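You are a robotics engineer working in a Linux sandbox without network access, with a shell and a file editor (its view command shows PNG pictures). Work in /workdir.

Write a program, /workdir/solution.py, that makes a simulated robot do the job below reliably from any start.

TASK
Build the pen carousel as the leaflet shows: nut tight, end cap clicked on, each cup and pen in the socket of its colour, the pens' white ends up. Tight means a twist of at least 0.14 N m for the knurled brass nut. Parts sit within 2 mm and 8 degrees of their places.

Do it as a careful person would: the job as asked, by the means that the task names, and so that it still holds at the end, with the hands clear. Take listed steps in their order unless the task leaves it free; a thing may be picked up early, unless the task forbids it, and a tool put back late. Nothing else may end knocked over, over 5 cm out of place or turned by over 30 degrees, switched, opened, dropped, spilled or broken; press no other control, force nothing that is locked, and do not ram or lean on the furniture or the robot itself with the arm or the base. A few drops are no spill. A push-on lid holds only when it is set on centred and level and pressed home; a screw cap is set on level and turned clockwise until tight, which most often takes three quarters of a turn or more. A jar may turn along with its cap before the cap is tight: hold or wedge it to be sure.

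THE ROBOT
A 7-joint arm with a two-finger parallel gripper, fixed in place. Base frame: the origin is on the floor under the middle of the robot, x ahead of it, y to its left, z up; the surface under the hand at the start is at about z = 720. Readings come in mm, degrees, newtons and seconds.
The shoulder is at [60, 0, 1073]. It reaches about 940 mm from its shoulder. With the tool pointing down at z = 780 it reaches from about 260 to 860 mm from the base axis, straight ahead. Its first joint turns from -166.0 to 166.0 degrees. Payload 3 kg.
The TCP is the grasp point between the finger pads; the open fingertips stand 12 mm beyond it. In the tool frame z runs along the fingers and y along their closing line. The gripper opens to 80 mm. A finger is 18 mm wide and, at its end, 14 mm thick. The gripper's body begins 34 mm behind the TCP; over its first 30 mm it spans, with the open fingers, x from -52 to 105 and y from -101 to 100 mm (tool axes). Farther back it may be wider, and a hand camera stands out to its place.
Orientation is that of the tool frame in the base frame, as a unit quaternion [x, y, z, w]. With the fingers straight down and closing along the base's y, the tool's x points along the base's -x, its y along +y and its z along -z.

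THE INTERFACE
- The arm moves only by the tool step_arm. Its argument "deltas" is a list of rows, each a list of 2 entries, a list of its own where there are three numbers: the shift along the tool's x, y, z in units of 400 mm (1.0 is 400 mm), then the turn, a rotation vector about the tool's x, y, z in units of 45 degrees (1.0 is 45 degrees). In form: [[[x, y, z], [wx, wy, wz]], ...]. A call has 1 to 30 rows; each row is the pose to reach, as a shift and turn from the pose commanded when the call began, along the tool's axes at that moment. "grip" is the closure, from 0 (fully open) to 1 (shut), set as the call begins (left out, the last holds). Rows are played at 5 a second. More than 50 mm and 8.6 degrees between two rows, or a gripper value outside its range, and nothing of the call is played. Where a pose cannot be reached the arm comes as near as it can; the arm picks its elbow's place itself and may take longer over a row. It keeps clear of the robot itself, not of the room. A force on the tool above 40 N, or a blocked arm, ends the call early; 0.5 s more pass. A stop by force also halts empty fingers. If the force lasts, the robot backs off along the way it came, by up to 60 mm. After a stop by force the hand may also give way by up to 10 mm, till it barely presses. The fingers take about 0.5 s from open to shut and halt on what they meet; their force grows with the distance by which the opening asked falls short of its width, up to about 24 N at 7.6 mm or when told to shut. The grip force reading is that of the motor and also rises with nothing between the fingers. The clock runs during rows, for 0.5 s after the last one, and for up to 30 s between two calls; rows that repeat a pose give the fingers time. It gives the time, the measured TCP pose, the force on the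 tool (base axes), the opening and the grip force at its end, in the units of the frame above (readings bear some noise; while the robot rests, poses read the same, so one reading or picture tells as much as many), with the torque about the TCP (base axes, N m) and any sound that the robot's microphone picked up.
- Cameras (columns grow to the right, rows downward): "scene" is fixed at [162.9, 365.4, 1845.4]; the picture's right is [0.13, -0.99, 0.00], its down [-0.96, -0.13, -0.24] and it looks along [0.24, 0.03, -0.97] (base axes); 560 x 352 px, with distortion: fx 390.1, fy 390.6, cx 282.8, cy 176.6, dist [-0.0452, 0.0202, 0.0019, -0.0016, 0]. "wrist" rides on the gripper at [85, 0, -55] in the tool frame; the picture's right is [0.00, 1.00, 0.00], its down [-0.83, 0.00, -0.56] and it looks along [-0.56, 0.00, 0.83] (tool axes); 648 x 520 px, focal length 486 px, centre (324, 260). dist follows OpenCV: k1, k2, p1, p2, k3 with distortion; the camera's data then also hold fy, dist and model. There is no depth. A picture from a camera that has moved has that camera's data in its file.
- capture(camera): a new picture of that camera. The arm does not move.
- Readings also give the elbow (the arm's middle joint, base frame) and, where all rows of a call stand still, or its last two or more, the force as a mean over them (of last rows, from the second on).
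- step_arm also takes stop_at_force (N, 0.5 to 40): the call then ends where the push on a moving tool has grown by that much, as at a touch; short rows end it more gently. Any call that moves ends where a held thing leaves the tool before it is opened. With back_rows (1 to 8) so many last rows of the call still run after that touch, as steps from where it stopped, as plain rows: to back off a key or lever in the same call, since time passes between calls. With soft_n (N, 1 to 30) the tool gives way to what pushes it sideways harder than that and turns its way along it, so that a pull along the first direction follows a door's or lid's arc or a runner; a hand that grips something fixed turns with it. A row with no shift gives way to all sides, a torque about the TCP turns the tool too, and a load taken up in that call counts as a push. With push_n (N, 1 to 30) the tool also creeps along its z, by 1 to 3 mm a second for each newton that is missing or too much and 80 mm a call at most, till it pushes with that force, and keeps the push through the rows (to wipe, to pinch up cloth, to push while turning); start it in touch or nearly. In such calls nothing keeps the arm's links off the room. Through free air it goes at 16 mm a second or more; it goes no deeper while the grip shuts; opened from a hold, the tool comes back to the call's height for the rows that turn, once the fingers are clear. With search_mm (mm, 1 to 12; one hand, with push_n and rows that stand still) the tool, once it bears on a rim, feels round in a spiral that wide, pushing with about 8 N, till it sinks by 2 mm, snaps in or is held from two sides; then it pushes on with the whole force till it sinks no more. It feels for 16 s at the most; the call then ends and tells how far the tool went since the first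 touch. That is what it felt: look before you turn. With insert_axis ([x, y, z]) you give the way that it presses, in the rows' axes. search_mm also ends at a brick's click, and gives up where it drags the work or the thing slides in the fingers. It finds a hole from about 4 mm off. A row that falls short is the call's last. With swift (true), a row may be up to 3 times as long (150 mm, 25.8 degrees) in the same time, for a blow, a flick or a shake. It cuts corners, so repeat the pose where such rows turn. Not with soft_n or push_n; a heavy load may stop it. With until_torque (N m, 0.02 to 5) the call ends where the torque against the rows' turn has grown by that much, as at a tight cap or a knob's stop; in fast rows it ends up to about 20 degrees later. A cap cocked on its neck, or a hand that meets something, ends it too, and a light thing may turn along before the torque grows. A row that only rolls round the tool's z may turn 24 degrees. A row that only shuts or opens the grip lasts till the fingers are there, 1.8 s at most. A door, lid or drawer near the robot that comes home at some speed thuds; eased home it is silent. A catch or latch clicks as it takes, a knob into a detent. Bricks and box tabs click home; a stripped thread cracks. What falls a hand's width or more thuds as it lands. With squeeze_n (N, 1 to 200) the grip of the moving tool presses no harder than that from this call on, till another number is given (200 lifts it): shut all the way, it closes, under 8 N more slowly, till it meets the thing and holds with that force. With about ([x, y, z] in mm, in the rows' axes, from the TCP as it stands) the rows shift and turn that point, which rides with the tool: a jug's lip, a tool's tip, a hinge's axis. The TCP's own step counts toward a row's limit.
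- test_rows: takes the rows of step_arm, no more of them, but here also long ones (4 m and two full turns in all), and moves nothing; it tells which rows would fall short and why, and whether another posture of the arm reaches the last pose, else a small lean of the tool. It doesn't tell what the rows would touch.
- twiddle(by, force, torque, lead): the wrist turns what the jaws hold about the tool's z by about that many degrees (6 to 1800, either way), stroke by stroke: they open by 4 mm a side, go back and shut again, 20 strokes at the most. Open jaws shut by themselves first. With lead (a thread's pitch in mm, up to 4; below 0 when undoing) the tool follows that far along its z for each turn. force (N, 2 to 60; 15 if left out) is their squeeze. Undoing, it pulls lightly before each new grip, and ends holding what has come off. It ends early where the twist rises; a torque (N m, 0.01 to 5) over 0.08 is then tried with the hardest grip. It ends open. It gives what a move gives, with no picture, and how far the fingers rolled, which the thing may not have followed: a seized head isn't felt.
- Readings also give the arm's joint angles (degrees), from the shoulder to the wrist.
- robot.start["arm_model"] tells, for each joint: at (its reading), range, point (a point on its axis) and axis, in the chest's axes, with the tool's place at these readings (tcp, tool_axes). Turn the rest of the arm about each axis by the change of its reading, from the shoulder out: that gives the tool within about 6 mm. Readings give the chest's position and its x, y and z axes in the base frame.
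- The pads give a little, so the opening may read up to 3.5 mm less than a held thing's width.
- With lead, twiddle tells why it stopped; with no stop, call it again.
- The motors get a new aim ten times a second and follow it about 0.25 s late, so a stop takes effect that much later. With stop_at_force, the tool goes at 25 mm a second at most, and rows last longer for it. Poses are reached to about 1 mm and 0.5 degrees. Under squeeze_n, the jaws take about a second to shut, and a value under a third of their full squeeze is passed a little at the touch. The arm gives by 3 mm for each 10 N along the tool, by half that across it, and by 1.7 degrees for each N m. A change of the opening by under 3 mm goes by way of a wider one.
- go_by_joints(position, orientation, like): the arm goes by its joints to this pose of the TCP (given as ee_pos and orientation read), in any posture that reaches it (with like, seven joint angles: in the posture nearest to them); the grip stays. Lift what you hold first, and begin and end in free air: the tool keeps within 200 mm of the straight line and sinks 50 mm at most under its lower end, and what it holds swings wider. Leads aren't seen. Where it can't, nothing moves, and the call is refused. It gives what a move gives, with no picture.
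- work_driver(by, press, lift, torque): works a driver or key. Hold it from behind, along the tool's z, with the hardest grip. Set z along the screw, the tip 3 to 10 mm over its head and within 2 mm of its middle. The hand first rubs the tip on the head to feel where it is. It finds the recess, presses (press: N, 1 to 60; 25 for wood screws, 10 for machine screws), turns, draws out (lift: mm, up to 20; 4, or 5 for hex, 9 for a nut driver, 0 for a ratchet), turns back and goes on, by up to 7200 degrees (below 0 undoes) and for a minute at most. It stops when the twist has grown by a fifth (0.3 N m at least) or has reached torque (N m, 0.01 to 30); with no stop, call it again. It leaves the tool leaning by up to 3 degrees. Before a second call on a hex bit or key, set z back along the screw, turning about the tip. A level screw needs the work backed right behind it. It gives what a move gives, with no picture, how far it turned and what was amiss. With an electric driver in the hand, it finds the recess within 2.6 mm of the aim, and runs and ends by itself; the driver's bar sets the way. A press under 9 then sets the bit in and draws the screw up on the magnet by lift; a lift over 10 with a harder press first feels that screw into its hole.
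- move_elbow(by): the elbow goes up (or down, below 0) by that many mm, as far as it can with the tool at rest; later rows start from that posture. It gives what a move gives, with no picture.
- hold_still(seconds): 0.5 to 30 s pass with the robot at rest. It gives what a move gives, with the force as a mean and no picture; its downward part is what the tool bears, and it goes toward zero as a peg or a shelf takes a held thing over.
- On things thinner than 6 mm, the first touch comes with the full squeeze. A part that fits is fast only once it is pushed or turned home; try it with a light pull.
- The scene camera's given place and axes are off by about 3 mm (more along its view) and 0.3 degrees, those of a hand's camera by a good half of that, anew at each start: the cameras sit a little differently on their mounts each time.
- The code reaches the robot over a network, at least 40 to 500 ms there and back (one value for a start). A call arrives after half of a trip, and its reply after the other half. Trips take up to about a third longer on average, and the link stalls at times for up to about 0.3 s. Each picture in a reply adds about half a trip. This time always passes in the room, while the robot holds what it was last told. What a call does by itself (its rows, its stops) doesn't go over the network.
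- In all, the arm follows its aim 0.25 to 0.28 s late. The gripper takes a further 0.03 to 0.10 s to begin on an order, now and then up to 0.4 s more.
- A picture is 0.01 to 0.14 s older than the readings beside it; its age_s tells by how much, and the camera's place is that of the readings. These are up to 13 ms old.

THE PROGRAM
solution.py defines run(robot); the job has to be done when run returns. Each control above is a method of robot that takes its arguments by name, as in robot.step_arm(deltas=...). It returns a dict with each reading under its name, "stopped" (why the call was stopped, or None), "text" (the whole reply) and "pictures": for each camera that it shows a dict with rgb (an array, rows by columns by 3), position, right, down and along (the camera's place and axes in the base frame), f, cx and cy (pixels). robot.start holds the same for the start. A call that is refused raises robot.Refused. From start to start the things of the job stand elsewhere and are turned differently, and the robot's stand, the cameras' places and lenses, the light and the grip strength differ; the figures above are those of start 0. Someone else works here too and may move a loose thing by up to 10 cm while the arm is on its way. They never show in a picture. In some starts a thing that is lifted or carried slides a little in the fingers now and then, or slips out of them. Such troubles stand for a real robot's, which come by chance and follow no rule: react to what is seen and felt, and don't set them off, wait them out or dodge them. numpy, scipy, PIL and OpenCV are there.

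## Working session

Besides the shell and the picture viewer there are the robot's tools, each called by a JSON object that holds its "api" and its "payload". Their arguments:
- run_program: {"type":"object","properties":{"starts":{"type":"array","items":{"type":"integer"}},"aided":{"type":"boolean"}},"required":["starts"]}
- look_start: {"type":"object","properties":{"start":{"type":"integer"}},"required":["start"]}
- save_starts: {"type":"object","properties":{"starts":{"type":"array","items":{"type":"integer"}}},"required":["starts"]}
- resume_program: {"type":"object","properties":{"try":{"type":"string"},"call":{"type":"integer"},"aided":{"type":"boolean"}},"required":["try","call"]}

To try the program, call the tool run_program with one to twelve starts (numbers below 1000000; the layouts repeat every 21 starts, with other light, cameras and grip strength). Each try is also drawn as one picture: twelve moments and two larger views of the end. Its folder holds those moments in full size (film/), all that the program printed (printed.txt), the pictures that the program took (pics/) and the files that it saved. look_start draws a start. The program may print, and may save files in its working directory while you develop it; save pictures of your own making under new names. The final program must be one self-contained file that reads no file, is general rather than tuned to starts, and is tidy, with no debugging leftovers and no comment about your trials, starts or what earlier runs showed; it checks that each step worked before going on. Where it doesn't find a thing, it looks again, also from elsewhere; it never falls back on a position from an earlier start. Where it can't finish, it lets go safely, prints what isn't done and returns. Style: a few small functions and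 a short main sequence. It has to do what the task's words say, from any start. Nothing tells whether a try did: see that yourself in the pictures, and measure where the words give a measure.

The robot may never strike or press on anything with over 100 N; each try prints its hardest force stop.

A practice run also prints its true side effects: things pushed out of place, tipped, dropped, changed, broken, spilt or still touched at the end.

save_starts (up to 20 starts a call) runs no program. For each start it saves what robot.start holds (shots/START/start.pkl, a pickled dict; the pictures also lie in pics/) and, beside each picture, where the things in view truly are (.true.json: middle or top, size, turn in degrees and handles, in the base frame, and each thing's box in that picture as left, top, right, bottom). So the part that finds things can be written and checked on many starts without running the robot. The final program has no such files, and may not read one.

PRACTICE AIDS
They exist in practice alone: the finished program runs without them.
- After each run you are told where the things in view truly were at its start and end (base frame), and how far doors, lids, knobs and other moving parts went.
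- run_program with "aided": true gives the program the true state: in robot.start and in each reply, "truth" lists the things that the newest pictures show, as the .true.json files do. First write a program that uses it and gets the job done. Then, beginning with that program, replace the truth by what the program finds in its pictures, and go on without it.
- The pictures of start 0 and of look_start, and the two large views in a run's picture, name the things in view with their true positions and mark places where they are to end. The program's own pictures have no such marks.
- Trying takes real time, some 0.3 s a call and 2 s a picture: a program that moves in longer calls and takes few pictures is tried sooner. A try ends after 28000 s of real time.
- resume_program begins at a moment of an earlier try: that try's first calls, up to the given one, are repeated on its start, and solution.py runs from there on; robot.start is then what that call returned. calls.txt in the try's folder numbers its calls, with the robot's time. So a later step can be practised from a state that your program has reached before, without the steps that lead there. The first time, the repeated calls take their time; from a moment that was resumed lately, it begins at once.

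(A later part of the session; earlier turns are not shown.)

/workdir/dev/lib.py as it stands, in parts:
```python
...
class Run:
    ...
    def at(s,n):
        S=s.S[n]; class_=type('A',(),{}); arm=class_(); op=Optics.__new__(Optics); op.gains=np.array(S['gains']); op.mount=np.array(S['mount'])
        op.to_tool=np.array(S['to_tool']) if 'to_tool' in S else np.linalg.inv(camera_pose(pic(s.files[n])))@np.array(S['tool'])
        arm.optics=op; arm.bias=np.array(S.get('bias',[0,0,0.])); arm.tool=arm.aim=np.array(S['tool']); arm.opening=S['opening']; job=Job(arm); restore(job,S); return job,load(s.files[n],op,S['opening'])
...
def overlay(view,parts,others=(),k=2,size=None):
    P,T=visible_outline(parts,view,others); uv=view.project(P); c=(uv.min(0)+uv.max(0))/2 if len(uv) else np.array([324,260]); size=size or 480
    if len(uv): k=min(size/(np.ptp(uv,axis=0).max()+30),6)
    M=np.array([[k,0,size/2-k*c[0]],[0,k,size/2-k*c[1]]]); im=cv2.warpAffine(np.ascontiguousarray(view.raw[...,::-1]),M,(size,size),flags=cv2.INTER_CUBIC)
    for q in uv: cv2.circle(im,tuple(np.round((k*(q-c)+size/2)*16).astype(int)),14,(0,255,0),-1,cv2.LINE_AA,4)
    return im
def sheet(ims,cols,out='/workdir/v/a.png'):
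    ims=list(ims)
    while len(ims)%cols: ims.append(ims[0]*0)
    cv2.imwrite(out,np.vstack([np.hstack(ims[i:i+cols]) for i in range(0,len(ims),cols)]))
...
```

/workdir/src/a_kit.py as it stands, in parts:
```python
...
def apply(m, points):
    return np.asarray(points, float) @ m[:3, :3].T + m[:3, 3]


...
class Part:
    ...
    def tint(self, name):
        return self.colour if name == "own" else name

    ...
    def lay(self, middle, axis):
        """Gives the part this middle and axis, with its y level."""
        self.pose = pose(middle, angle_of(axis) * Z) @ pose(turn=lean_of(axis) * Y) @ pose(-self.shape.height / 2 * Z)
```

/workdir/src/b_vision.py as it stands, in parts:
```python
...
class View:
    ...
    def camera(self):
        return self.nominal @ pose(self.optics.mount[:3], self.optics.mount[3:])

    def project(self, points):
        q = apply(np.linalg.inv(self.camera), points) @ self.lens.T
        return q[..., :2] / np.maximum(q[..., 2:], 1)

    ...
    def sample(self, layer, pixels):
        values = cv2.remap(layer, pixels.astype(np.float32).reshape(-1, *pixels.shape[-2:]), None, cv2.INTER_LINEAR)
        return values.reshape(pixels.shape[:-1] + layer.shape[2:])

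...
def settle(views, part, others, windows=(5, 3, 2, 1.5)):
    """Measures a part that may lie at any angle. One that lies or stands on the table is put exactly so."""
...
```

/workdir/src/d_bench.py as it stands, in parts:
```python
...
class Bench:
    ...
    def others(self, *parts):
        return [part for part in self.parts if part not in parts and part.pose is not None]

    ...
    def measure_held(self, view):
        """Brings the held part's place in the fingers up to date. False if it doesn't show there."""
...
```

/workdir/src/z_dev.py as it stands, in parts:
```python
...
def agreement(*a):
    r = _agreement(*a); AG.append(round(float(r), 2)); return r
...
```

{"api": "run_program", "payload": {"starts": [10,11,12,13], "aided": true}}

```text
start 10: the program ran to its end; ended at 582 s after 260 calls; force stops 0; side effects: none; picture: runs/018_start10/film.png
truly, at the start (base frame, mm): carousel foot middle [493.0, 414.0, 784.0], turned -47.0 degrees; sealed bearing middle [141.0, 499.0, 725.0], turned 177.0 degrees; carousel turntable middle [346.0, 566.0, 754.0], turned -37.0 degrees; wooden sleeve middle [339.0, 322.0, 743.0], turned 99.0 degrees; pen ring middle [452.0, 209.0, 728.0], turned 113.0 degrees; nylon collar middle [605.0, 380.0, 724.0], turned 130.0 degrees; red clip cup middle [559.0, 94.0, 741.0], turned 97.0 degrees; red felt pen middle [723.0, 272.0, 795.0], turned -38.0 degrees; orange clip cup middle [208.0, 436.0, 741.0], turned 177.0 degrees; orange felt pen middle [654.0, 262.0, 795.0], turned -38.0 degrees; yellow clip cup middle [69.0, 597.0, 741.0], turned 76.0 degrees; yellow felt pen middle [692.0, 232.0, 795.0], turned -38.0 degrees; green clip cup middle [782.0, 157.0, 741.0], turned -128.0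 degrees; green felt pen middle [754.0, 311.0, 795.0], turned -38.0 degrees; blue clip cup middle [284.0, 378.0, 741.0], turned -20.0 degrees; blue felt pen middle [685.0, 301.0, 795.0], turned -38.0 degrees
truly, at the end (base frame, mm): carousel foot middle [493.0, 414.0, 784.0], turned -47.0 degrees; sealed bearing middle [351.0, 460.0, 729.0], turned 157.0 degrees; carousel turntable middle [346.0, 566.0, 754.0], turned -37.0 degrees; wooden sleeve middle [339.0, 322.0, 743.0], turned 99.0 degrees; pen ring middle [452.0, 209.0, 728.0], turned 113.0 degrees; orange clip cup middle [208.0, 436.0, 741.0], turned 177.0 degrees; yellow clip cup middle [69.0, 597.0, 741.0], turned 76.0 degrees; green clip cup middle [782.0, 157.0, 741.0], turned -128.0 degrees; blue clip cup middle [284.0, 378.0, 741.0], turned -20.0 degrees; purple clip cup middle [280.0, 756.0, 741.0], turned -140.0 degrees; knurled brass nut middle [603.0, 233.0, 727.0], turned 150.0 degrees; carousel leaflet middle [713.0, 605.0, 853.0], turned -48.0 degrees
bearing: it slipped out of the fingers (dev)
bearing: can't find the bearing
bearing: it isn't where it was
FAILED bearing
calls 260 clock 582.0 cpu 234

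start 11: the program ran to its end; ended at 520 s after 245 calls; force stops 0; side effects: none; picture: runs/018_start11/film.png
truly, at the start (base frame, mm): carousel foot middle [523.0, 223.0, 784.0], turned -29.0 degrees; sealed bearing middle [350.0, 182.0, 725.0], turned -96.0 degrees; carousel turntable middle [518.0, 451.0, 754.0], turned -8.0 degrees; wooden sleeve middle [354.0, 75.0, 743.0], turned -69.0 degrees; pen ring middle [425.0, -147.0, 728.0], turned -96.0 degrees; nylon collar middle [535.0, 79.0, 724.0], turned 31.0 degrees; red clip cup middle [338.0, -53.0, 741.0], turned 122.0 degrees; red felt pen middle [550.0, -24.0, 795.0], turned -90.0 degrees; orange clip cup middle [355.0, 557.0, 741.0], turned 139.0 degrees; orange felt pen middle [500.0, 24.0, 795.0], turned -90.0 degrees; yellow clip cup middle [504.0, 654.0, 741.0], turned 38.0 degrees; yellow felt pen middle [500.0, -24.0, 795.0], turned -90.0 degrees; green clip cup middle [726.0, -50.0, 741.0], turned -41.0 degrees; green felt pen middle [600.0, -24.0, 795.0], turned -90.0 degrees; blue clip cup middle [335.0, 317.0, 741.0], turned -50.0 degrees; blue felt pen middle [550.0, 24.0, 795.0], turned -90.0 degrees
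truly, at the end (base frame, mm): carousel foot middle [523.0, 223.0, 784.0], turned -29.0 degrees; sealed bearing middle [523.0, 223.0, 739.0], turned -112.0 degrees; carousel turntable middle [509.0, 329.0, 767.0], turned -28.0 degrees; wooden sleeve middle [354.0, 75.0, 743.0], turned -69.0 degrees; pen ring middle [425.0, -147.0, 728.0], turned -96.0 degrees; nylon collar middle [535.0, 79.0, 724.0], turned 31.0 degrees; red clip cup middle [338.0, -53.0, 741.0], turned 122.0 degrees; red felt pen middle [550.0, -24.0, 795.0], turned -90.0 degrees; orange clip cup middle [355.0, 557.0, 741.0], turned 139.0 degrees; orange felt pen middle [500.0, 24.0, 795.0], turned -90.0 degrees; yellow clip cup middle [504.0, 654.0, 741.0], turned 38.0 degrees; yellow felt pen middle [500.0, -24.0, 795.0], turned -90.0 degrees; green clip cup middle [726.0, -50.0, 741.0], turned -41.0 degrees; green felt pen middle [600.0, -24.0, 795.0], turned -90.0 degrees; blue clip cup middle [335.0, 317.0, 741.0], turned -50.0 degrees; blue felt pen middle [550.0, 24.0, 795.0], turned -90.0 degrees
bearing: it slipped out of the fingers (dev)
turntable: it slipped out of the fingers (dev)
turntable: can't find the turntable
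turntable: can't find the turntable
FAILED turntable
calls 245 clock 519.3 cpu 211

start 12: the program ran to its end; ended at 1054 s after 593 calls; force stops 0; side effects: none; picture: runs/018_start12/film.png
truly, at the start (base frame, mm): carousel foot middle [508.0, 383.0, 784.0], turned -42.0 degrees; sealed bearing middle [424.0, 288.0, 725.0], turned -40.0 degrees; carousel turntable middle [367.0, 549.0, 754.0], turned -30.0 degrees; wooden sleeve middle [147.0, 487.0, 743.0], turned 58.0 degrees; pen ring middle [485.0, 177.0, 728.0], turned -110.0 degrees; nylon collar middle [611.0, 437.0, 724.0], turned 159.0 degrees; red clip cup middle [675.0, 125.0, 741.0], turned -173.0 degrees; red felt pen middle [672.0, 244.0, 795.0], turned -40.0 degrees; orange clip cup middle [53.0, 555.0, 741.0], turned 135.0 degrees; orange felt pen middle [603.0, 237.0, 795.0], turned -40.0 degrees; yellow clip cup middle [170.0, 612.0, 741.0], turned -176.0 degrees; yellow felt pen middle [640.0, 206.0, 795.0], turned -40.0 degrees; green clip cup middle [723.0, 39.0, 741.0], turned -47.0 degrees; green felt pen middle [704.0, 283.0, 795.0], turned -40.0 degrees; blue clip cup middle [237.0, 404.0, 741.0], turned 78.0 degrees; blue felt pen middle [635.0, 275.0, 795.0], turned -40.0 degrees
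truly, at the end (base frame, mm): carousel foot middle [508.0, 383.0, 784.0], turned -42.0 degrees; carousel turntable middle [508.0, 383.0, 778.0], turned -52.0 degrees; wooden sleeve middle [508.0, 383.0, 773.0], turned 22.0 degrees; pen ring middle [508.0, 383.0, 804.0], turned -112.0 degrees; nylon collar middle [568.0, 93.0, 724.0], turned 129.0 degrees; red clip cup middle [453.0, 339.0, 771.0], turned 89.0 degrees; red felt pen middle [672.0, 244.0, 795.0], turned -40.0 degrees; orange clip cup middle [518.0, 314.0, 771.0], turned 131.0 degrees; orange felt pen middle [603.0, 237.0, 795.0], turned -40.0 degrees; yellow clip cup middle [572.0, 357.0, 771.0], turned -29.0 degrees; yellow felt pen middle [640.0, 206.0, 795.0], turned -40.0 degrees; green clip cup middle [647.0, 449.0, 742.0], turned 46.0 degrees; green felt pen middle [704.0, 283.0, 795.0], turned -40.0 degrees; blue clip cup middle [497.0, 452.0, 771.0], turned -164.0 degrees; blue felt pen middle [635.0, 275.0, 795.0], turned -40.0 degrees; purple clip cup middle [442.0, 409.0, 771.0], turned 34.0 degrees
ring: it slipped out of the fingers
red cup: it slipped out of the fingers
orange cup: it slipped out of the fingers
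yellow cup: it slipped out of the fingers (dev)
green cup: it slipped out of the fingers (dev)
green cup: no room for the hand to grip it
green cup: no room for the hand to grip it
FAILED green cup
blue cup: it slipped out of the fingers (dev)
purple cup: it slipped out of the fingers (dev)
calls 593 clock 1054.1 cpu 310

start 13: the program ran to its end; ended at 1253 s after 753 calls; force stops 0; side effects: none; picture: runs/018_start13/film.png
truly, at the start (base frame, mm): carousel foot middle [508.0, 308.0, 784.0], turned -58.0 degrees; sealed bearing middle [335.0, 259.0, 725.0], turned -43.0 degrees; carousel turntable middle [281.0, 485.0, 754.0], turned 141.0 degrees; wooden sleeve middle [372.0, 341.0, 743.0], turned -45.0 degrees; pen ring middle [450.0, 130.0, 728.0], turned -73.0 degrees; nylon collar middle [609.0, 86.0, 724.0], turned 133.0 degrees; red clip cup middle [553.0, -5.0, 741.0], turned 173.0 degrees; red felt pen middle [704.0, 185.0, 795.0], turned -34.0 degrees; orange clip cup middle [318.0, 714.0, 741.0], turned -123.0 degrees; orange felt pen middle [636.0, 170.0, 795.0], turned -34.0 degrees; yellow clip cup middle [139.0, 592.0, 741.0], turned 47.0 degrees; yellow felt pen middle [676.0, 143.0, 795.0], turned -34.0 degrees; green clip cup middle [829.0, 143.0, 741.0], turned -148.0 degrees; green felt pen middle [732.0, 226.0, 795.0], turned -34.0 degrees; blue clip cup middle [222.0, 299.0, 741.0], turned 87.0 degrees; blue felt pen middle [664.0, 212.0, 795.0], turned -34.0 degrees
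truly, at the end (base frame, mm): carousel foot middle [508.0, 308.0, 784.0], turned -58.0 degrees; carousel turntable middle [507.0, 308.0, 778.0], turned 112.0 degrees; pen ring middle [507.0, 308.0, 804.0], turned -68.0 degrees; nylon collar middle [609.0, 86.0, 724.0], turned 133.0 degrees; red clip cup middle [553.0, -5.0, 741.0], turned 173.0 degrees; red felt pen middle [538.0, 321.0, 817.0], turned -4.0 degrees; orange clip cup middle [318.0, 714.0, 741.0], turned -123.0 degrees; orange felt pen middle [512.0, 341.0, 817.0], turned 39.0 degrees; yellow felt pen middle [751.0, -40.0, 726.0], turned -153.0 degrees; green clip cup middle [829.0, 143.0, 741.0], turned -148.0 degrees; green felt pen middle [359.0, 134.0, 726.0], turned 23.0 degrees; blue clip cup middle [222.0, 299.0, 741.0], turned 87.0 degrees; blue felt pen middle [502.0, 275.0, 817.0], turned -12.0 degrees; purple clip cup middle [155.0, 382.0, 741.0], turned -63.0 degrees; purple felt pen middle [692.0, 234.0, 762.0], turned -114.0 degrees; knurled brass nut middle [314.0, 189.0, 727.0], turned -50.0 degrees
ring: can't see it in the fingers
red pen: it slipped out of the fingers (dev)
orange pen: it slipped out of the fingers (dev)
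yellow pen: it slipped out of the fingers (dev)
yellow pen: it won't go into its place
yellow pen: it won't go into its place
FAILED yellow pen
green pen: it slipped out of the fingers (dev)
green pen: no free spot to put it down
green pen: no free spot to put it down
green pen: no free spot to put it down
FAILED green pen
blue pen: it slipped out of the fingers (dev)
purple pen: it slipped out of the fingers (dev)
purple pen: no free spot to put it down
purple pen: no free spot to put it down
purple pen: no free spot to put it down
FAILED purple pen
calls 753 clock 1253.3 cpu 251
```

```bash
cd /workdir && cat > dev/lg.sh <<'EOF'
#!/bin/bash
# lg.sh run from to width
grep -v '^ *[0-9]* *\(\. \|test None\|PIC\)' /workdir/runs/$1/log.txt | awk -v a=$2 -v b=$3 '$1>=a && $1<=b' | sed 's/  */ /g; s/\[ /[/g' | cut -c1-${4:-170}
EOF
chmod +x dev/lg.sh; dev/lg.sh 018_start10 60 260 200 | grep -v '< identify' | head -50; echo; dev/lg.sh 018_start11 60 245 200 | grep -A12 DROP | head -60
```

```text
 60 < lower_to = True 
 62 < put_down = None 
 62 < set_aside collar[652.4 104.2 720. ]60.0/0.0 = None 
 62 < make_room = None 
 62 > fit bearing[139.7 499.3 720. ]0.0/0.0 t=144
 62 > pick bearing[139.7 499.3 720. ]0.0/0.0 t=144
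 63 < first_in_reach = [139.7 499.3 733.9]roll17tilt-0.0 clear [26.2] 
 66 < measure bearing[139.9 499.1 720. ]0.0/0.0 = True [0.97]
 66 < locate bearing[139.9 499.1 720. ]0.0/0.0 = True 
 68 < measure bearing[139.8 498.9 720. ]0.0/0.0 = True [0.96]
 72 < take bearing[139.8 498.9 720. ]0.0/0.0 = None 
 72 < pick bearing[139.8 498.9 720. ]0.0/0.0 = None 
 72 > insert t=169
 73 < first_in_reach = [492. 413.5 817.5]roll16tilt-0.1 clear [37.0] 
 73 < best_way = [60.00,69.22] 
 74 DROP bearing 0.5 30
 78 ! insert Trouble('it slipped out of the fingers (dev)')
 78 ! fit Trouble('it slipped out of the fingers (dev)')
 78 > recover bearing[139.8 498.9 720. ]0.0/0.0 t=179
 79 > search bearing[349.9 456.8 885.6]75.2/29.9 t=180
 90 < revise_moved bearing[349.9 456.8 885.6]75.2/29.9 = False 
 90 > examine bearing[349.9 456.8 885.6]75.2/29.9 889.00 t=194
 105 < examine bearing[63.2 404. 817.3]-163.3/88.4 = False middle [58.5 402.5 817.5] axis [-0.96 -0.29 0.03] TRUE [351.0, 460.0, 729.0] yaw 157.0 tilt 11 [0.0, 0.28, 0.13, 0.14, 0.08, -0.04, 0.28]
 105 > examine bearing[63.2 404. 817.3]-163.3/88.4 889.00 t=226
 121 < examine bearing[37.4 714.2 802.8]164.7/90.0 = False middle [32.6 715.5 802.8] axis [-0.96 0.26 0. ] TRUE [351.0, 460.0, 729.0] yaw 157.0 tilt 11 [0.0, 0.3, 0.23, 0.17, 0.14, 0.18, 0.3]
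 132 < revise_moved bearing[37.4 714.2 802.8]164.7/90.0 = False 
 132 > examine bearing[37.4 714.2 802.8]164.7/90.0 889.00 t=290
 146 < examine bearing[47. 743.9 784.3]-5.3/89.9 = False middle [52. 743.4 784.3] axis [1. -0.09 0. ] TRUE [351.0, 460.0, 729.0] yaw 157.0 tilt 11 [0.01, 0.18, 0.02, 0.14, 0.22, 0.15, 0.22]
 146 > examine bearing[47. 743.9 784.3]-5.3/89.9 889.00 t=323
 160 < examine bearing[58.3 411.3 819.3]-164.7/90.0 = False middle [53.5 409.9 819.3] axis [-0.96 -0.26 0. ] TRUE [351.0, 460.0, 729.0] yaw 157.0 tilt 11 [0.0, 0.35, 0.14, 0.01, -0.03, 0.13, 0.35]
 170 < revise_moved bearing[58.3 411.3 819.3]-164.7/90.0 = False 
 170 > examine bearing[58.3 411.3 819.3]-164.7/90.0 889.00 t=383
 185 < examine bearing[150.3 291. 795.6]-135.3/88.8 = False middle [146.7 287.5 795.7] axis [-0.71 -0.7 0.02] TRUE [351.0, 460.0, 729.0] yaw 157.0 tilt 11 [0.03, 0.3, -0.02, 0.2, 0.02, 0.19, 0.3]
 185 > examine bearing[150.3 291. 795.6]-135.3/88.8 886.00 t=418
 200 < examine bearing[20.5 730.8 810.5]-15.2/89.9 = False middle [25.4 729.5 810.5] axis [0.96 -0.26 0. ] TRUE [351.0, 460.0, 729.0] yaw 157.0 tilt 11 [0.0, 0.01, 0.2, 0.25, 0.15, 0.24, 0.25]
 200 ! search Trouble("can't find the bearing")
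 200 ! recover Trouble("can't find the bearing")
 200 > recover bearing[349.2 454.4 884.9]0.0/0.0 t=451
 200 > search bearing[349.2 454.4 884.9]0.0/0.0 t=451
 210 < revise_moved bearing[349.2 454.4 884.9]0.0/0.0 = False 
 210 > examine bearing[349.2 454.4 884.9]0.0/0.0 889.00 t=474
 224 < examine bearing[73.5 402.1 806.4]45.5/60.0 = False middle [76.6 405.2 808.9] axis [0.61 0.62 0.5 ] TRUE [351.0, 460.0, 729.0] yaw 157.0 tilt 11 [0.0, 0.03, 0.13, 0.11, 0.0, 0.11, 0.13]
 224 > examine bearing[73.5 402.1 806.4]45.5/60.0 889.00 t=502
 239 < examine bearing[73.2 402.4 805.5]50.1/67.1 = True middle [76.2 405.9 807.5] axis [0.59 0.71 0.39] TRUE [351.0, 460.0, 729.0] yaw 157.0 tilt 11 [0.7, 0.25, 0.23, 0.13, 0.17, -0.01, 0.25]
 239 < search bearing[73.2 402.4 805.5]50.1/67.1 = [,,] middle [76.2 405.9 807.5] axis [0.59 0.71 0.39] TRUE [351.0, 460.0, 729.0] yaw 157.0 tilt 11 
 239 > find_carousel t=537
 243 < measure_carousel = True foot[491.8 414. 720. ]0.0/0.0 [0.82]
 243 < find_carousel = None 
 243 < recover bearing[73.2 402.4 805.5]50.1/67.1 = None 
 243 > fit bearing[73.2 402.4 805.5]50.1/67.1 t=555

 180 DROP turntable 0.5 0
 183 ! insert Trouble('it slipped out of the fingers (dev)')
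 183 ! fit Trouble('it slipped out of the fingers (dev)')
 183 > recover turntable[518.2 452.5 720. ]-97.9/0.0 t=412
 184 > search turntable[522.6 289. 861.4]-113.5/0.1 t=413
 193 < identify = [turntable] [0.9, 0.89, 0.88, 0.88, 0.9, 0.91, 0.7, 0.68, 0.73, 0.74, 0.76, 0.72]
 193 < revise_moved turntable[522.6 289. 861.4]-113.5/0.1 = False 
 201 < identify = [turntable] [0.91, 0.92, 0.88, 0.88, 0.88, 0.92, 0.9, 0.91, 0.7, 0.68, 0.73, 0.75, 0.76, 0.69]
 201 < revise_moved turntable[522.6 289. 861.4]-113.5/0.1 = False 
 209 < identify = [turntable] [0.96, 0.87, 0.91, 0.92, 0.88, 0.89, 0.88, 0.91, 0.9, 0.89, 0.91, 0.73, 0.71, 0.71, 0.76, 0.76, 0.71]
 209 < revise_moved turntable[522.6 289. 861.4]-113.5/0.1 = False 
 209 ! search Trouble("can't find the turntable")
 209 ! recover Trouble("can't find the turntable")
```

```bash
cd /workdir/dev && python - <<'EOF'
from lib import *
ims=[]
for name,ns in (('018_start10',(83,85,87,89)),('018_start11',(186,188,190,192))):
    r=Run(name); ks=sorted(r.files)
    for n in ns:
        k=min(ks,key=lambda k:abs(k-n)); im=cv2.imread(r.files[k]); cv2.putText(im,str(k),(5,30),0,1,(0,255,0),2); ims.append(cv2.resize(im,None,fx=.7,fy=.7,interpolation=cv2.INTER_AREA))
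sheet(ims,4)
EOF
```

```text
(no output)
```

View /workdir/v/a.png

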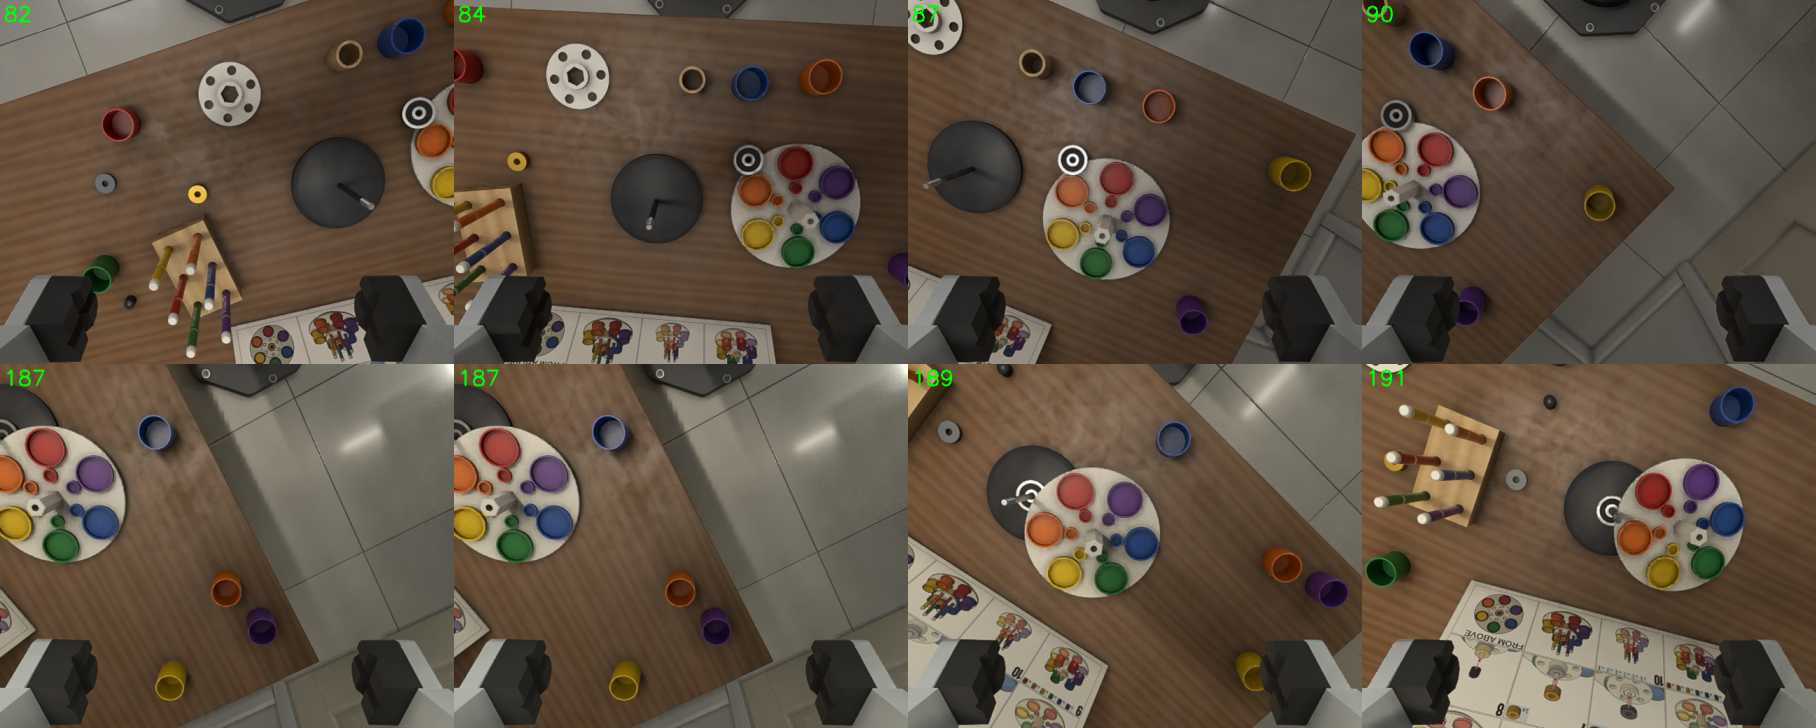

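```bash
cd /workdir && dev/lg.sh 018_start12 1 600 190 | grep -E 'DROP|examine|< search|! |put_down|> fit|< take|best_way|first_in_reach = None|< check' | awk '/DROP/{p=1} p' | head -70
```

```text
 192 DROP red cup 0 50
 193 ! insert Trouble('it slipped out of the fingers')
 193 ! fit Trouble('it slipped out of the fingers')
 203 > examine red cup[720.9 230.4 720. ]0.0/0.0 762.00 t=356
 218 < examine red cup[722. 230.8 720. ]0.0/0.0 = True middle [722. 230.8 741. ] axis [0. 0. 1.] TRUE [722.0, 232.0, 741.0] yaw 178.0 tilt 0 [0.84, 0.84, 0.75, 0.53, 0.57, 0.51, 0.84]
 218 < search red cup[722. 230.8 720. ]0.0/0.0 = [,,] middle [722. 230.8 741. ] axis [0. 0. 1.] TRUE [722.0, 232.0, 741.0] yaw 178.0 tilt 0 
 221 > fit red cup[722. 230.8 720. ]0.0/0.0 t=396
 232 < take red cup[722.7 230.5 720. ]0.0/0.0 = None 
 233 < best_way = [187.50,0] 
 245 < check red cup[452.5 338.8 750.3]44.9/0.3 = None [0.82]
 245 > fit orange cup[53.6 554.2 720. ]0.0/0.0 t=431
 255 < take orange cup[53.6 553.9 720. ]0.0/0.0 = None 
 256 < best_way = [187.50,0] 
 257 DROP orange cup 0.3 50
 258 ! insert Trouble('it slipped out of the fingers')
 258 ! fit Trouble('it slipped out of the fingers')
 268 > examine orange cup[147.3 522.2 720. ]0.0/0.0 762.00 t=464
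 283 < examine orange cup[148. 521.7 720. ]-0.0/0.0 = True middle [148. 521.7 741. ] axis [0. 0. 1.] TRUE [148.0, 523.0, 741.0] yaw 123.0 tilt 0 [0.87, 0.87, 0.84, 0.42, 0.4, 0.46, 0.87]
 283 < search orange cup[148. 521.7 720. ]-0.0/0.0 = [,,] middle [148. 521.7 741. ] axis [0. 0. 1.] TRUE [148.0, 523.0, 741.0] yaw 123.0 tilt 0 
 287 > fit orange cup[148. 521.7 720. ]-0.0/0.0 t=513
 297 < take orange cup[148.1 521.7 720. ]0.0/0.0 = None 
 298 < best_way = [187.50,0] 
 309 < check orange cup[517.8 312.4 750.4]105.0/0.3 = None [0.91]
 309 > fit yellow cup[170.3 611.8 720. ]0.0/0.0 t=546
 319 < take yellow cup[170.3 611.5 720. ]0.0/0.0 = None 
 320 < best_way = [195.00,0] 
 321 DROP yellow cup 0.6 0
 324 ! insert Trouble('it slipped out of the fingers (dev)')
 324 ! fit Trouble('it slipped out of the fingers (dev)')
 334 > examine yellow cup[454.4 466.9 720. ]0.0/0.0 762.00 t=584
 349 < examine yellow cup[453.3 436.8 756.3]81.3/17.8 = True middle [454.3 443.1 776.3] axis [0.05 0.3 0.95] TRUE [454.0, 444.0, 776.0] yaw -123.0 tilt 18 [-0.04, 0.86, 0.57, 0.84, 0.52, 0.8
 349 < search yellow cup[453.3 436.8 756.3]81.3/17.8 = [,,] middle [454.3 443.1 776.3] axis [0.05 0.3 0.95] TRUE [454.0, 444.0, 776.0] yaw -123.0 tilt 18 
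 352 > fit yellow cup[453.3 436.8 756.3]81.3/17.8 t=632
 363 < take yellow cup[453.4 437.1 756.3]80.4/17.8 = None 
 364 < best_way = [195.00,0] 
 376 < check yellow cup[573.3 355.2 750. ]172.5/0.3 = None [0.92]
 376 > fit green cup[723.3 37.9 720. ]0.0/0.0 t=663
 385 < take green cup[723.3 37.5 720. ]0.0/0.0 = None 
 386 < best_way = [187.50,0] 
 387 DROP green cup 0.85 0
 391 ! insert Trouble('it slipped out of the fingers (dev)')
 391 ! fit Trouble('it slipped out of the fingers (dev)')
 402 > examine green cup[566. 422.3 882.9]-136.5/0.4 889.00 t=706
 417 < examine green cup[661.9 433.9 742. ]136.6/90.0 = True middle [646.7 448.3 742. ] axis [-0.73 0.69 0. ] TRUE [647.0, 449.0, 742.0] yaw 46.0 tilt 90 [0.0, 0.75, 0.74, 0.4, 0.41, 0.37, 0
 417 < search green cup[661.9 433.9 742. ]136.6/90.0 = [,,] middle [646.7 448.3 742. ] axis [-0.73 0.69 0. ] TRUE [647.0, 449.0, 742.0] yaw 46.0 tilt 90 
 420 > fit green cup[661.9 433.9 742. ]136.6/90.0 t=750
 420 < first_in_reach = None clear [-12.7, -12.7, -13.0] 
 420 ! pick Trouble('no room for the hand to grip it')
 420 ! fit Trouble('no room for the hand to grip it')
 429 > examine green cup[661.9 433.9 742. ]136.6/90.0 853.00 t=760
 444 < examine green cup[661.8 433.8 742. ]136.4/90.0 = True middle [646.5 448.3 742. ] axis [-0.72 0.69 0. ] TRUE [647.0, 449.0, 742.0] yaw 46.0 tilt 90 [0.76, 0.76, 0.74, 0.37, 0.34, 0.35,
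 444 < search green cup[661.8 433.8 742. ]136.4/90.0 = [,,] middle [646.5 448.3 742. ] axis [-0.72 0.69 0. ] TRUE [647.0, 449.0, 742.0] yaw 46.0 tilt 90 
 447 > fit green cup[661.8 433.8 742. ]136.4/90.0 t=802
 447 < first_in_reach = None clear [-12.5, -12.5, -12.9] 
 447 ! pick Trouble('no room for the hand to grip it')
 447 ! fit Trouble('no room for the hand to grip it')
 447 > fit blue cup[237. 403.1 720. ]0.0/0.0 t=802
 458 < take blue cup[237.1 402.5 720. ]0.0/0.0 = None 
 459 < best_way = [210.00,0] 
 460 DROP blue cup 0.5 25
 464 ! insert Trouble('it slipped out of the fingers (dev)')
 464 ! fit Trouble('it slipped out of the fingers (dev)')
 474 > examine blue cup[118.5 660.6 720. ]0.0/0.0 762.00 t=841
 489 < examine blue cup[117.9 661.3 720. ]-0.0/0.0 = True middle [117.9 661.3 741. ] axis [0. 0. 1.] TRUE [118.0, 662.0, 741.0] yaw -8.0 tilt 0 [0.88, 0.88, 0.86, 0.41, 0.56, 0.45, 0.88]
 489 < search blue cup[117.9 661.3 720. ]-0.0/0.0 = [,,] middle [117.9 661.3 741. ] axis [0. 0. 1.] TRUE [118.0, 662.0, 741.0] yaw -8.0 tilt 0 
 493 > fit blue cup[117.9 661.3 720. ]-0.0/0.0 t=888
 503 < take blue cup[118.2 661. 720. ]0.0/0.0 = None 
 504 < best_way = [210.00,0] 
 516 < check blue cup[498.7 451.1 749.6]-52.4/0.3 = None [0.82]
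 516 > fit purple cup[201.8 745.7 720. ]0.0/0.0 t=924
```

```bash
cd /workdir && dev/lg.sh 018_start13 1 800 190 | grep -E 'DROP|< examine|< search|! [^f]|< put_down|< take|best_way|< enter|< check|held = False' | awk '/DROP/{p=1} /False/&&!p{print} p' | head -70
```

```text
 151 < measure_held = False in_tool [0.05 -0.04 20.24] axis [-0. 0.1] [0.2, 0.3]
 208 DROP red pen 0 0
 210 ! insert Trouble('it slipped out of the fingers (dev)')
 233 < examine red pen[703.6 184.9 728. ]0.0/0.0 = True middle [703.6 184.9 795.5] axis [0. 0. 1.] TRUE [703.0, 185.0, 795.0] yaw -18.0 tilt 0 [0.77, 0.57, 0.57]
 233 < search red pen[703.6 184.9 728. ]0.0/0.0 = [,,] middle [703.6 184.9 795.5] axis [0. 0. 1.] TRUE [703.0, 185.0, 795.0] yaw -18.0 tilt 0 
 246 < take red pen[703.5 184.8 728. ]0.0/0.0 = None 
 247 < best_way = [7.50,0] 
 257 < enter = True 
 260 < check red pen[538.5 321.7 749.8]30.7/0.3 = None [0.7]
 270 < take orange pen[636.8 170.3 728. ]0.0/0.0 = None 
 271 < best_way = [262.50,0] 
 272 DROP orange pen 0.2 0
 275 ! insert Trouble('it slipped out of the fingers (dev)')
 298 < examine orange pen[603.8 217.6 720.5]38.8/0.2 = True middle [603.9 217.9 788. ] axis [0. 0. 1.] TRUE [603.0, 218.0, 787.0] yaw -42.0 tilt 0 [0.49, 0.76, 0.76]
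 298 < search orange pen[603.8 217.6 720.5]38.8/0.2 = [,,] middle [603.9 217.9 788. ] axis [0. 0. 1.] TRUE [603.0, 218.0, 787.0] yaw -42.0 tilt 0 
 311 < take orange pen[603.7 217.6 720.5]38.8/0.2 = None 
 312 < best_way = [37.50,0] 
 321 < enter = True 
 324 < check orange pen[512. 341.6 749.9]120.6/0.3 = None [0.72]
 334 < take yellow pen[676.8 143.8 728. ]0.0/0.0 = None 
 335 < best_way = [270.00,0] 
 336 DROP yellow pen 0.5 0
 339 ! insert Trouble('it slipped out of the fingers (dev)')
 363 < examine yellow pen[583.6 142.5 726. ]168.9/90.0 = True middle [517.3 155.5 726. ] axis [-0.98 0.19 0. ] TRUE [526.0, 153.0, 726.0] yaw -101.0 tilt 90 [0.0, 0.7, 0.7]
 363 < search yellow pen[583.6 142.5 726. ]168.9/90.0 = [,,] middle [517.3 155.5 726. ] axis [-0.98 0.19 0. ] TRUE [526.0, 153.0, 726.0] yaw -101.0 tilt 90 
 378 < take yellow pen[583.9 142.3 726. ]168.8/90.0 = None 
 386 < put_down = None 
 398 < take yellow pen[693.4 -107.9 726. ]-122.7/90.0 = None 
 399 < best_way = [262.50,0] 
 410 < enter = False 
 419 < enter = False 
 428 < enter = False 
 429 ! insert Trouble("it won't go into its place")
 437 < enter = False 
 445 < enter = False 
 454 < enter = False 
 462 < put_down = None 
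 483 < examine yellow pen[691.6 -108.4 726. ]85.6/90.0 = True middle [696.7 -41.1 726. ] axis [0.08 1. 0. ] TRUE [696.0, -50.0, 726.0] yaw 176.0 tilt 90 [0.75, 0.75, 0.75]
 483 < search yellow pen[691.6 -108.4 726. ]85.6/90.0 = [,,] middle [696.7 -41.1 726. ] axis [0.08 1. 0. ] TRUE [696.0, -50.0, 726.0] yaw 176.0 tilt 90 
 497 < take yellow pen[692.2 -107.9 726. ]85.7/90.0 = None 
 498 < best_way = [262.50,0] 
 509 < enter = False 
 516 < enter = False 
 525 < enter = False 
 528 ! insert Trouble("it won't go into its place")
 536 < enter = False 
 544 < enter = False 
 553 < enter = False 
 561 < put_down = None 
 573 < take green pen[732.3 226.8 728. ]0.0/0.0 = None 
 574 < best_way = [187.50,0] 
 575 DROP green pen 0.75 0
 578 ! insert Trouble('it slipped out of the fingers (dev)')
 603 < examine green pen[382.2 80.8 726. ]113.1/90.0 = True middle [355.7 142.9 726. ] axis [-0.39 0.92 0. ] TRUE [359.0, 135.0, 726.0] yaw 23.0 tilt 90 [0.0, 0.7, 0.7]
 603 < search green pen[382.2 80.8 726. ]113.1/90.0 = [,,] middle [355.7 142.9 726. ] axis [-0.39 0.92 0. ] TRUE [359.0, 135.0, 726.0] yaw 23.0 tilt 90 
 616 < take green pen[382.6 79.6 726. ]113.0/90.0 = None 
 616 ! put_down Trouble('no free spot to put it down')
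 616 ! put_down Trouble('no free spot to put it down')
 616 ! recover Trouble('no free spot to put it down')
 616 ! put_down Trouble('no free spot to put it down')
 629 < take blue pen[664.8 212.3 728. ]0.0/0.0 = None 
 630 < best_way = [150.00,0] 
 631 DROP blue pen 0 0
 633 ! insert Trouble('it slipped out of the fingers (dev)')
 655 < examine blue pen[663.9 212.2 728. ]-0.0/0.0 = True middle [663.9 212.2 795.5] axis [0. 0. 1.] TRUE [663.0, 212.0, 795.0] yaw -27.0 tilt 0 [0.76, 0.59, 0.59]
 655 < search blue pen[663.9 212.2 728. ]-0.0/0.0 = [,,] middle [663.9 212.2 795.5] axis [0. 0. 1.] TRUE [663.0, 212.0, 795.0] yaw -27.0 tilt 0 
 668 < take blue pen[664.2 212.5 728. ]-0.0/0.0 = None 
 669 < best_way = [150.00,0] 
 680 < enter = True 
 683 < check blue pen[503.3 275.5 750.1]52.1/0.3 = None [0.66]
```

```bash
cd /workdir/dev && python - <<'EOF'
from lib import *
r=Run('018_start13'); ks=sorted(r.files); print([k for k in ks if 350<k<430])
ims=[]
job,_=r.at([k for k in ks if k>363][0]); pen=[p for p in job.parts if p.name=='yellow pen'][0]
for k in [k for k in ks if 350<k<=363][-3:]+[k for k in ks if k>363][:1]:
    _,v=r.at(k); ims.append(overlay(v,[pen],job.others(pen)))
for k in [k for k in ks if 399<k<420][:4]:
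    j,v=r.at(k); ims.append(overlay(v,[j.held],j.others(j.held),size=480))
sheet(ims,4)
EOF
cd ..; awk '$1>=398 && $1<=420' runs/018_start13/log.txt | sed 's/  */ /g' | cut -c1-190
```

```text
[353, 356, 359, 363, 367, 372, 374, 392, 394, 402, 406, 413, 415, 422, 424]
 398 . step1 {'grip': 1.0} [701.1, 15.3, 736.3] F[0.0, 0.5, -0.6] w10.6 j8 
 398 < take yellow pen[ 693.4 -107.9 726. ]-122.7/90.0 = None 
 398 < pick yellow pen[ 693.4 -107.9 726. ]-122.7/90.0 = None 
 398 > insert t=675
 399 test None
 399 < first_in_reach = [475.1 322.2 873.9]roll8tilt-45.6 clear [13.5] 
 399 < best_way = [262.50,0] 
 400 . step9 [699.8, 13.4, 1024.8] F[-0.5, -1.2, -1.2] w10.6 j10 
 401 . step14 [474.3, 323.2, 1026.5] F[0.1, 0.1, -0.4] w10.6 j24 
 402 PIC
 402 < measure_held = True in_tool [82.35 -0.3 92.43] axis [-41.9 0.2] [0.8, 0.78]
 402 < measure_carousel = True turntable[507.6 308.8 744. ]23.1/0.3 
 403 . step2 [473.7, 321.7, 1027.0] F[0.7, -0.4, 0.2] w10.6 j24 
 404 . step2 [473.4, 321.8, 1024.8] F[-0.6, 0.1, -0.2] w10.6 j25 
 405 . step5 [473.2, 321.1, 933.2] F[0.3, -0.4, 3.7] w10.6 j21 
 406 PIC
 406 < measure_held = True in_tool [83.47 -0.43 91.03] axis [-42.7 0.3] [0.77, 0.71]
 406 < measure_carousel = True turntable[507.6 308.8 744. ]23.1/0.3 
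 407 . step4 {'stop_at_force': 7} [473.8, 320.6, 929.6] F[-1.1, 0.2, -0.4] w10.6 j21 
 408 . step15 {'stop_at_force': 7} [474.7, 320.4, 919.1] F[1.0, 0.4, 0.5] w10.6 j19 
 409 . step14 {'stop_at_force': 9} [474.4, 321.8, 882.7] F[0.1, -1.0, 0.8] w10.5 j12 stopped in row 14: touch
 410 . step13 {'stop_at_force': 5} [474.1, 321.1, 882.9] F[0.0, 0.1, 2.2] w10.5 j12 stopped in row 4: touch
 410 < enter = False 
 411 . step3 [475.3, 322.6, 931.5] F[-0.4, -0.5, -0.4] w10.5 j15 
 412 . step2 [472.9, 319.9, 931.0] F[0.1, 0.2, -0.1] w10.5 j15 
 413 PIC
 413 < measure_held = True in_tool [86.46 -0.69 87.73] axis [-44.1 0.4] [0.77, 0.79]
 413 < measure_carousel = True turntable[507.6 308.8 744. ]23.1/0.3 
 414 . step2 [472.5, 320.1, 931.4] F[-1.0, 0.3, -0.3] w10.5 j14 
 415 PIC
 415 < measure_held = True in_tool [86.83 -0.17 87.12] axis [-44.4 0.1] [0.73, 0.74]
 415 < measure_carousel = True turntable[507.6 308.8 744. ]23.1/0.3 
 416 . step4 {'stop_at_force': 7} [473.5, 320.0, 928.2] F[-0.3, 0.7, -0.3] w10.5 j14 
 417 . step15 {'stop_at_force': 7} [473.5, 318.6, 919.0] F[0.3, 0.8, -0.6] w10.5 j13 
 418 . step14 {'stop_at_force': 9} [474.0, 321.4, 882.5] F[1.1, -0.2, 0.8] w10.5 j11 stopped in row 14: touch
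 419 . step14 {'stop_at_force': 5} [473.1, 320.2, 882.5] F[-0.1, 0.3, 1.2] w10.5 j11 stopped in row 4: touch
 419 < enter = False 
 420 . step3 [473.5, 319.3, 930.8] F[-0.7, -0.2, -0.6] w10.5 j13 
```

View /workdir/v/a.png

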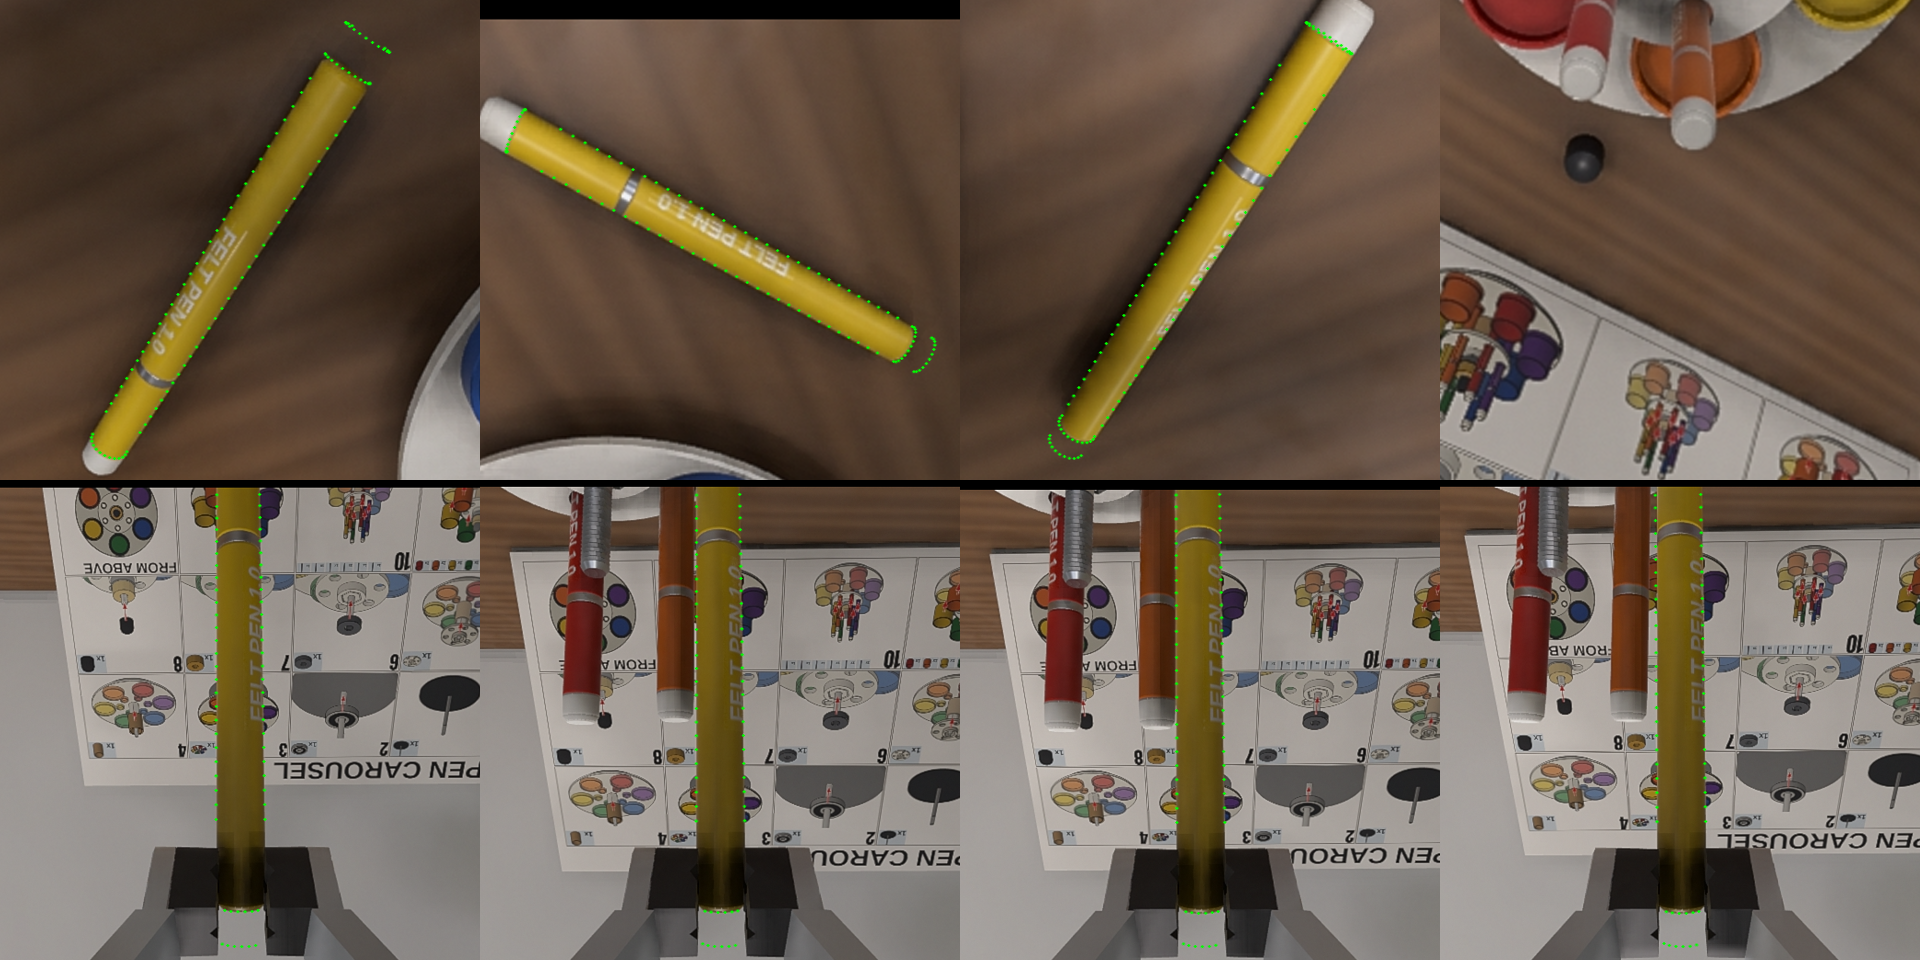

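```bash
cd /workdir/dev && python - <<'EOF'
from lib import *
r=Run('018_start13'); ks=sorted(r.files)
job,_=r.at(367); pen=[p for p in job.parts if p.name=='yellow pen'][0]
views=[r.at(k)[1] for k in (353,356,359,363)]
pen.lay(pen.middle-9*pen.axis,-pen.axis); settle(views,pen,job.others(pen)); print(pen.middle,agreement(views,[pen]))
z=np.arange(-4,140.,1); P=apply(pen.pose,np.outer(z,Z))
for t in('yellow','grey','pale'):
    print(t,''.join(str(int(round(x))) for x in sum(v.sample(v.tint(t),v.project(P)) for v in views)))
for v in views:
    e=v.camera[:3,3]-P; e-=np.outer(e@pen.axis,pen.axis); Q=P+6*e/np.linalg.norm(e,axis=1,keepdims=True)
    g=v.sample(v.tint('grey'),v.project(Q)); print(z[g>.5])
EOF
cd ..; dev/lg.sh 018_start13 690 760 190 | grep -E 'DROP|< examine|! |< take|first_in' | head; dev/lg.sh 018_start13 140 160 150
```

```text
[526.18456019 153.72254531 726.        ] 0.7337250544085228
yellow 122244444444444444444444444444444444444444444444444444444444444444444444444444444444444444444443223322334444444444444444444444444432211100000000
grey 000000000000000000000000000000000000000000000000000000000000000000000000000000000000000000000001121111100000000000000000000000000012223344442211
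pale 000000000000000000000000000000000000000000000000000000000000000000000000000000000000000000000001121111100000000000000000000000000012223344442211
[ 93.  94. 127. 128. 129. 130. 131. 132. 133. 134.]
[ 93.  94. 127. 128. 129. 130. 131. 132. 133. 134.]
[ 93.  94. 127. 128. 129. 130. 131. 132. 133. 134.]
[ 93.  94. 127. 128. 129. 130. 131. 132. 133. 134. 135.]
 693 < take purple pen[692.6 253.8 728. ]0.0/0.0 = None 
 694 < first_in_reach = [534.5 288.5 878.6]roll21tilt0.0 clear [11.3] 
 695 DROP purple pen 0.4 0
 698 ! insert Trouble('it slipped out of the fingers (dev)')
 698 ! fit Trouble('it slipped out of the fingers (dev)')
 724 < examine purple pen[745.8 211.6 761.9]156.7/89.3 = True [0.05, 0.63, 0.63]
 728 < first_in_reach = [646.7 254.4 773. ]roll133tilt15.0 clear [5.2] 
 737 < take purple pen[747.7 210.6 761.9]156.6/89.3 = None 
 737 < first_in_reach = None clear [] 
 737 < first_in_reach = None clear [] 
 141 < measure ring[450.3 130.2 720. ]16.5/0.0 = True [0.97]
 141 < locate ring[450.3 130.2 720. ]16.5/0.0 = True 
 143 < measure ring[450.6 130.3 720. ]16.5/0.0 = True [0.95]
 147 < take ring[450.6 130.3 720. ]16.5/0.0 = None 
 147 < pick ring[450.6 130.3 720. ]16.5/0.0 = None 
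 147 > insert t=281
 148 < first_in_reach = [508. 308.6 817.5]roll10tilt0.3 clear [37.0] 
 148 < best_way = [,1.26] 
 151 < measure_held = False in_tool [0.05 -0.04 20.24] axis [-0. 0.1] [0.2, 0.3]
 151 ! insert Trouble("can't see it in the fingers")
 151 ! fit Trouble("can't see it in the fingers")
 151 > recover ring[506.5 305.5 863.7]21.4/0.1 t=285
 151 > put_down t=285
 152 < first_in_reach = [678. -21.4 740.2]roll9tilt-0.0 clear [18.4] 
 157 < lower_to = True 
 159 < put_down = None 
 159 > search ring[678. -21.4 720. ]-15.0/0.0 t=300
```

```bash
cd /workdir/dev && python - <<'EOF'
from lib import *
r=Run('018_start13'); ks=sorted(r.files); print([k for k in ks if 145<k<215])
j,v=r.at(151); ims=[overlay(v,[j.held],j.others(j.held),size=520)]
j.measure_held(v); ims.append(overlay(v,[j.held],j.others(j.held),size=520))
k=[k for k in ks if k>160 and r.S[k]['held']=='ring'][0]; j,v=r.at(k); print(k,j.in_tool.round(2)); ims.append(overlay(v,[j.held],j.others(j.held),size=520))
sheet(ims,3)
EOF
cd ..; awk '$1>=144 && $1<=151' runs/018_start13/log.txt | sed 's/  */ /g' | cut -c1-150 | grep '\. '
```

```text
[151, 162, 164, 166, 168, 171, 175, 177, 186, 188, 195, 200, 202, 214]
186 [[-0.7  -0.71  0.    0.55]
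 [-0.71  0.7  -0.    0.08]
 [ 0.   -0.   -1.   19.24]
 [ 0.    0.    0.    1.  ]]
 144 . step2 [449.8, 129.6, 757.6] F[0.0, 0.4, 0.1] w46.9 j-10 
 145 . step5 {'stop_at_force': 8} [449.0, 129.9, 742.2] F[0.4, -0.3, -0.1] w46.9 j-7 
 146 . step3 {'stop_at_force': 5} [450.0, 129.8, 741.0] F[0.0, -0.7, 0.0] w46.9 j-6 
 147 . step1 {'grip': 1.0} [450.1, 129.7, 741.0] F[0.4, 0.6, 0.6] w31.6 j-7 
 147 < take ring[450.6 130.3 720. ]16.5/0.0 = None 
 147 < pick ring[450.6 130.3 720. ]16.5/0.0 = None 
 148 < first_in_reach = [508. 308.6 817.5]roll10tilt0.3 clear [37.0] 
 149 . step6 [448.8, 130.0, 884.3] F[1.0, -0.4, 0.0] w31.6 j-27 
 150 . step7 [507.2, 306.7, 884.3] F[0.6, 0.2, -0.1] w31.6 j-20 
 151 < measure_held = False in_tool [ 0.05 -0.04 20.24] axis [-0. 0.1] [0.2, 0.3]
```

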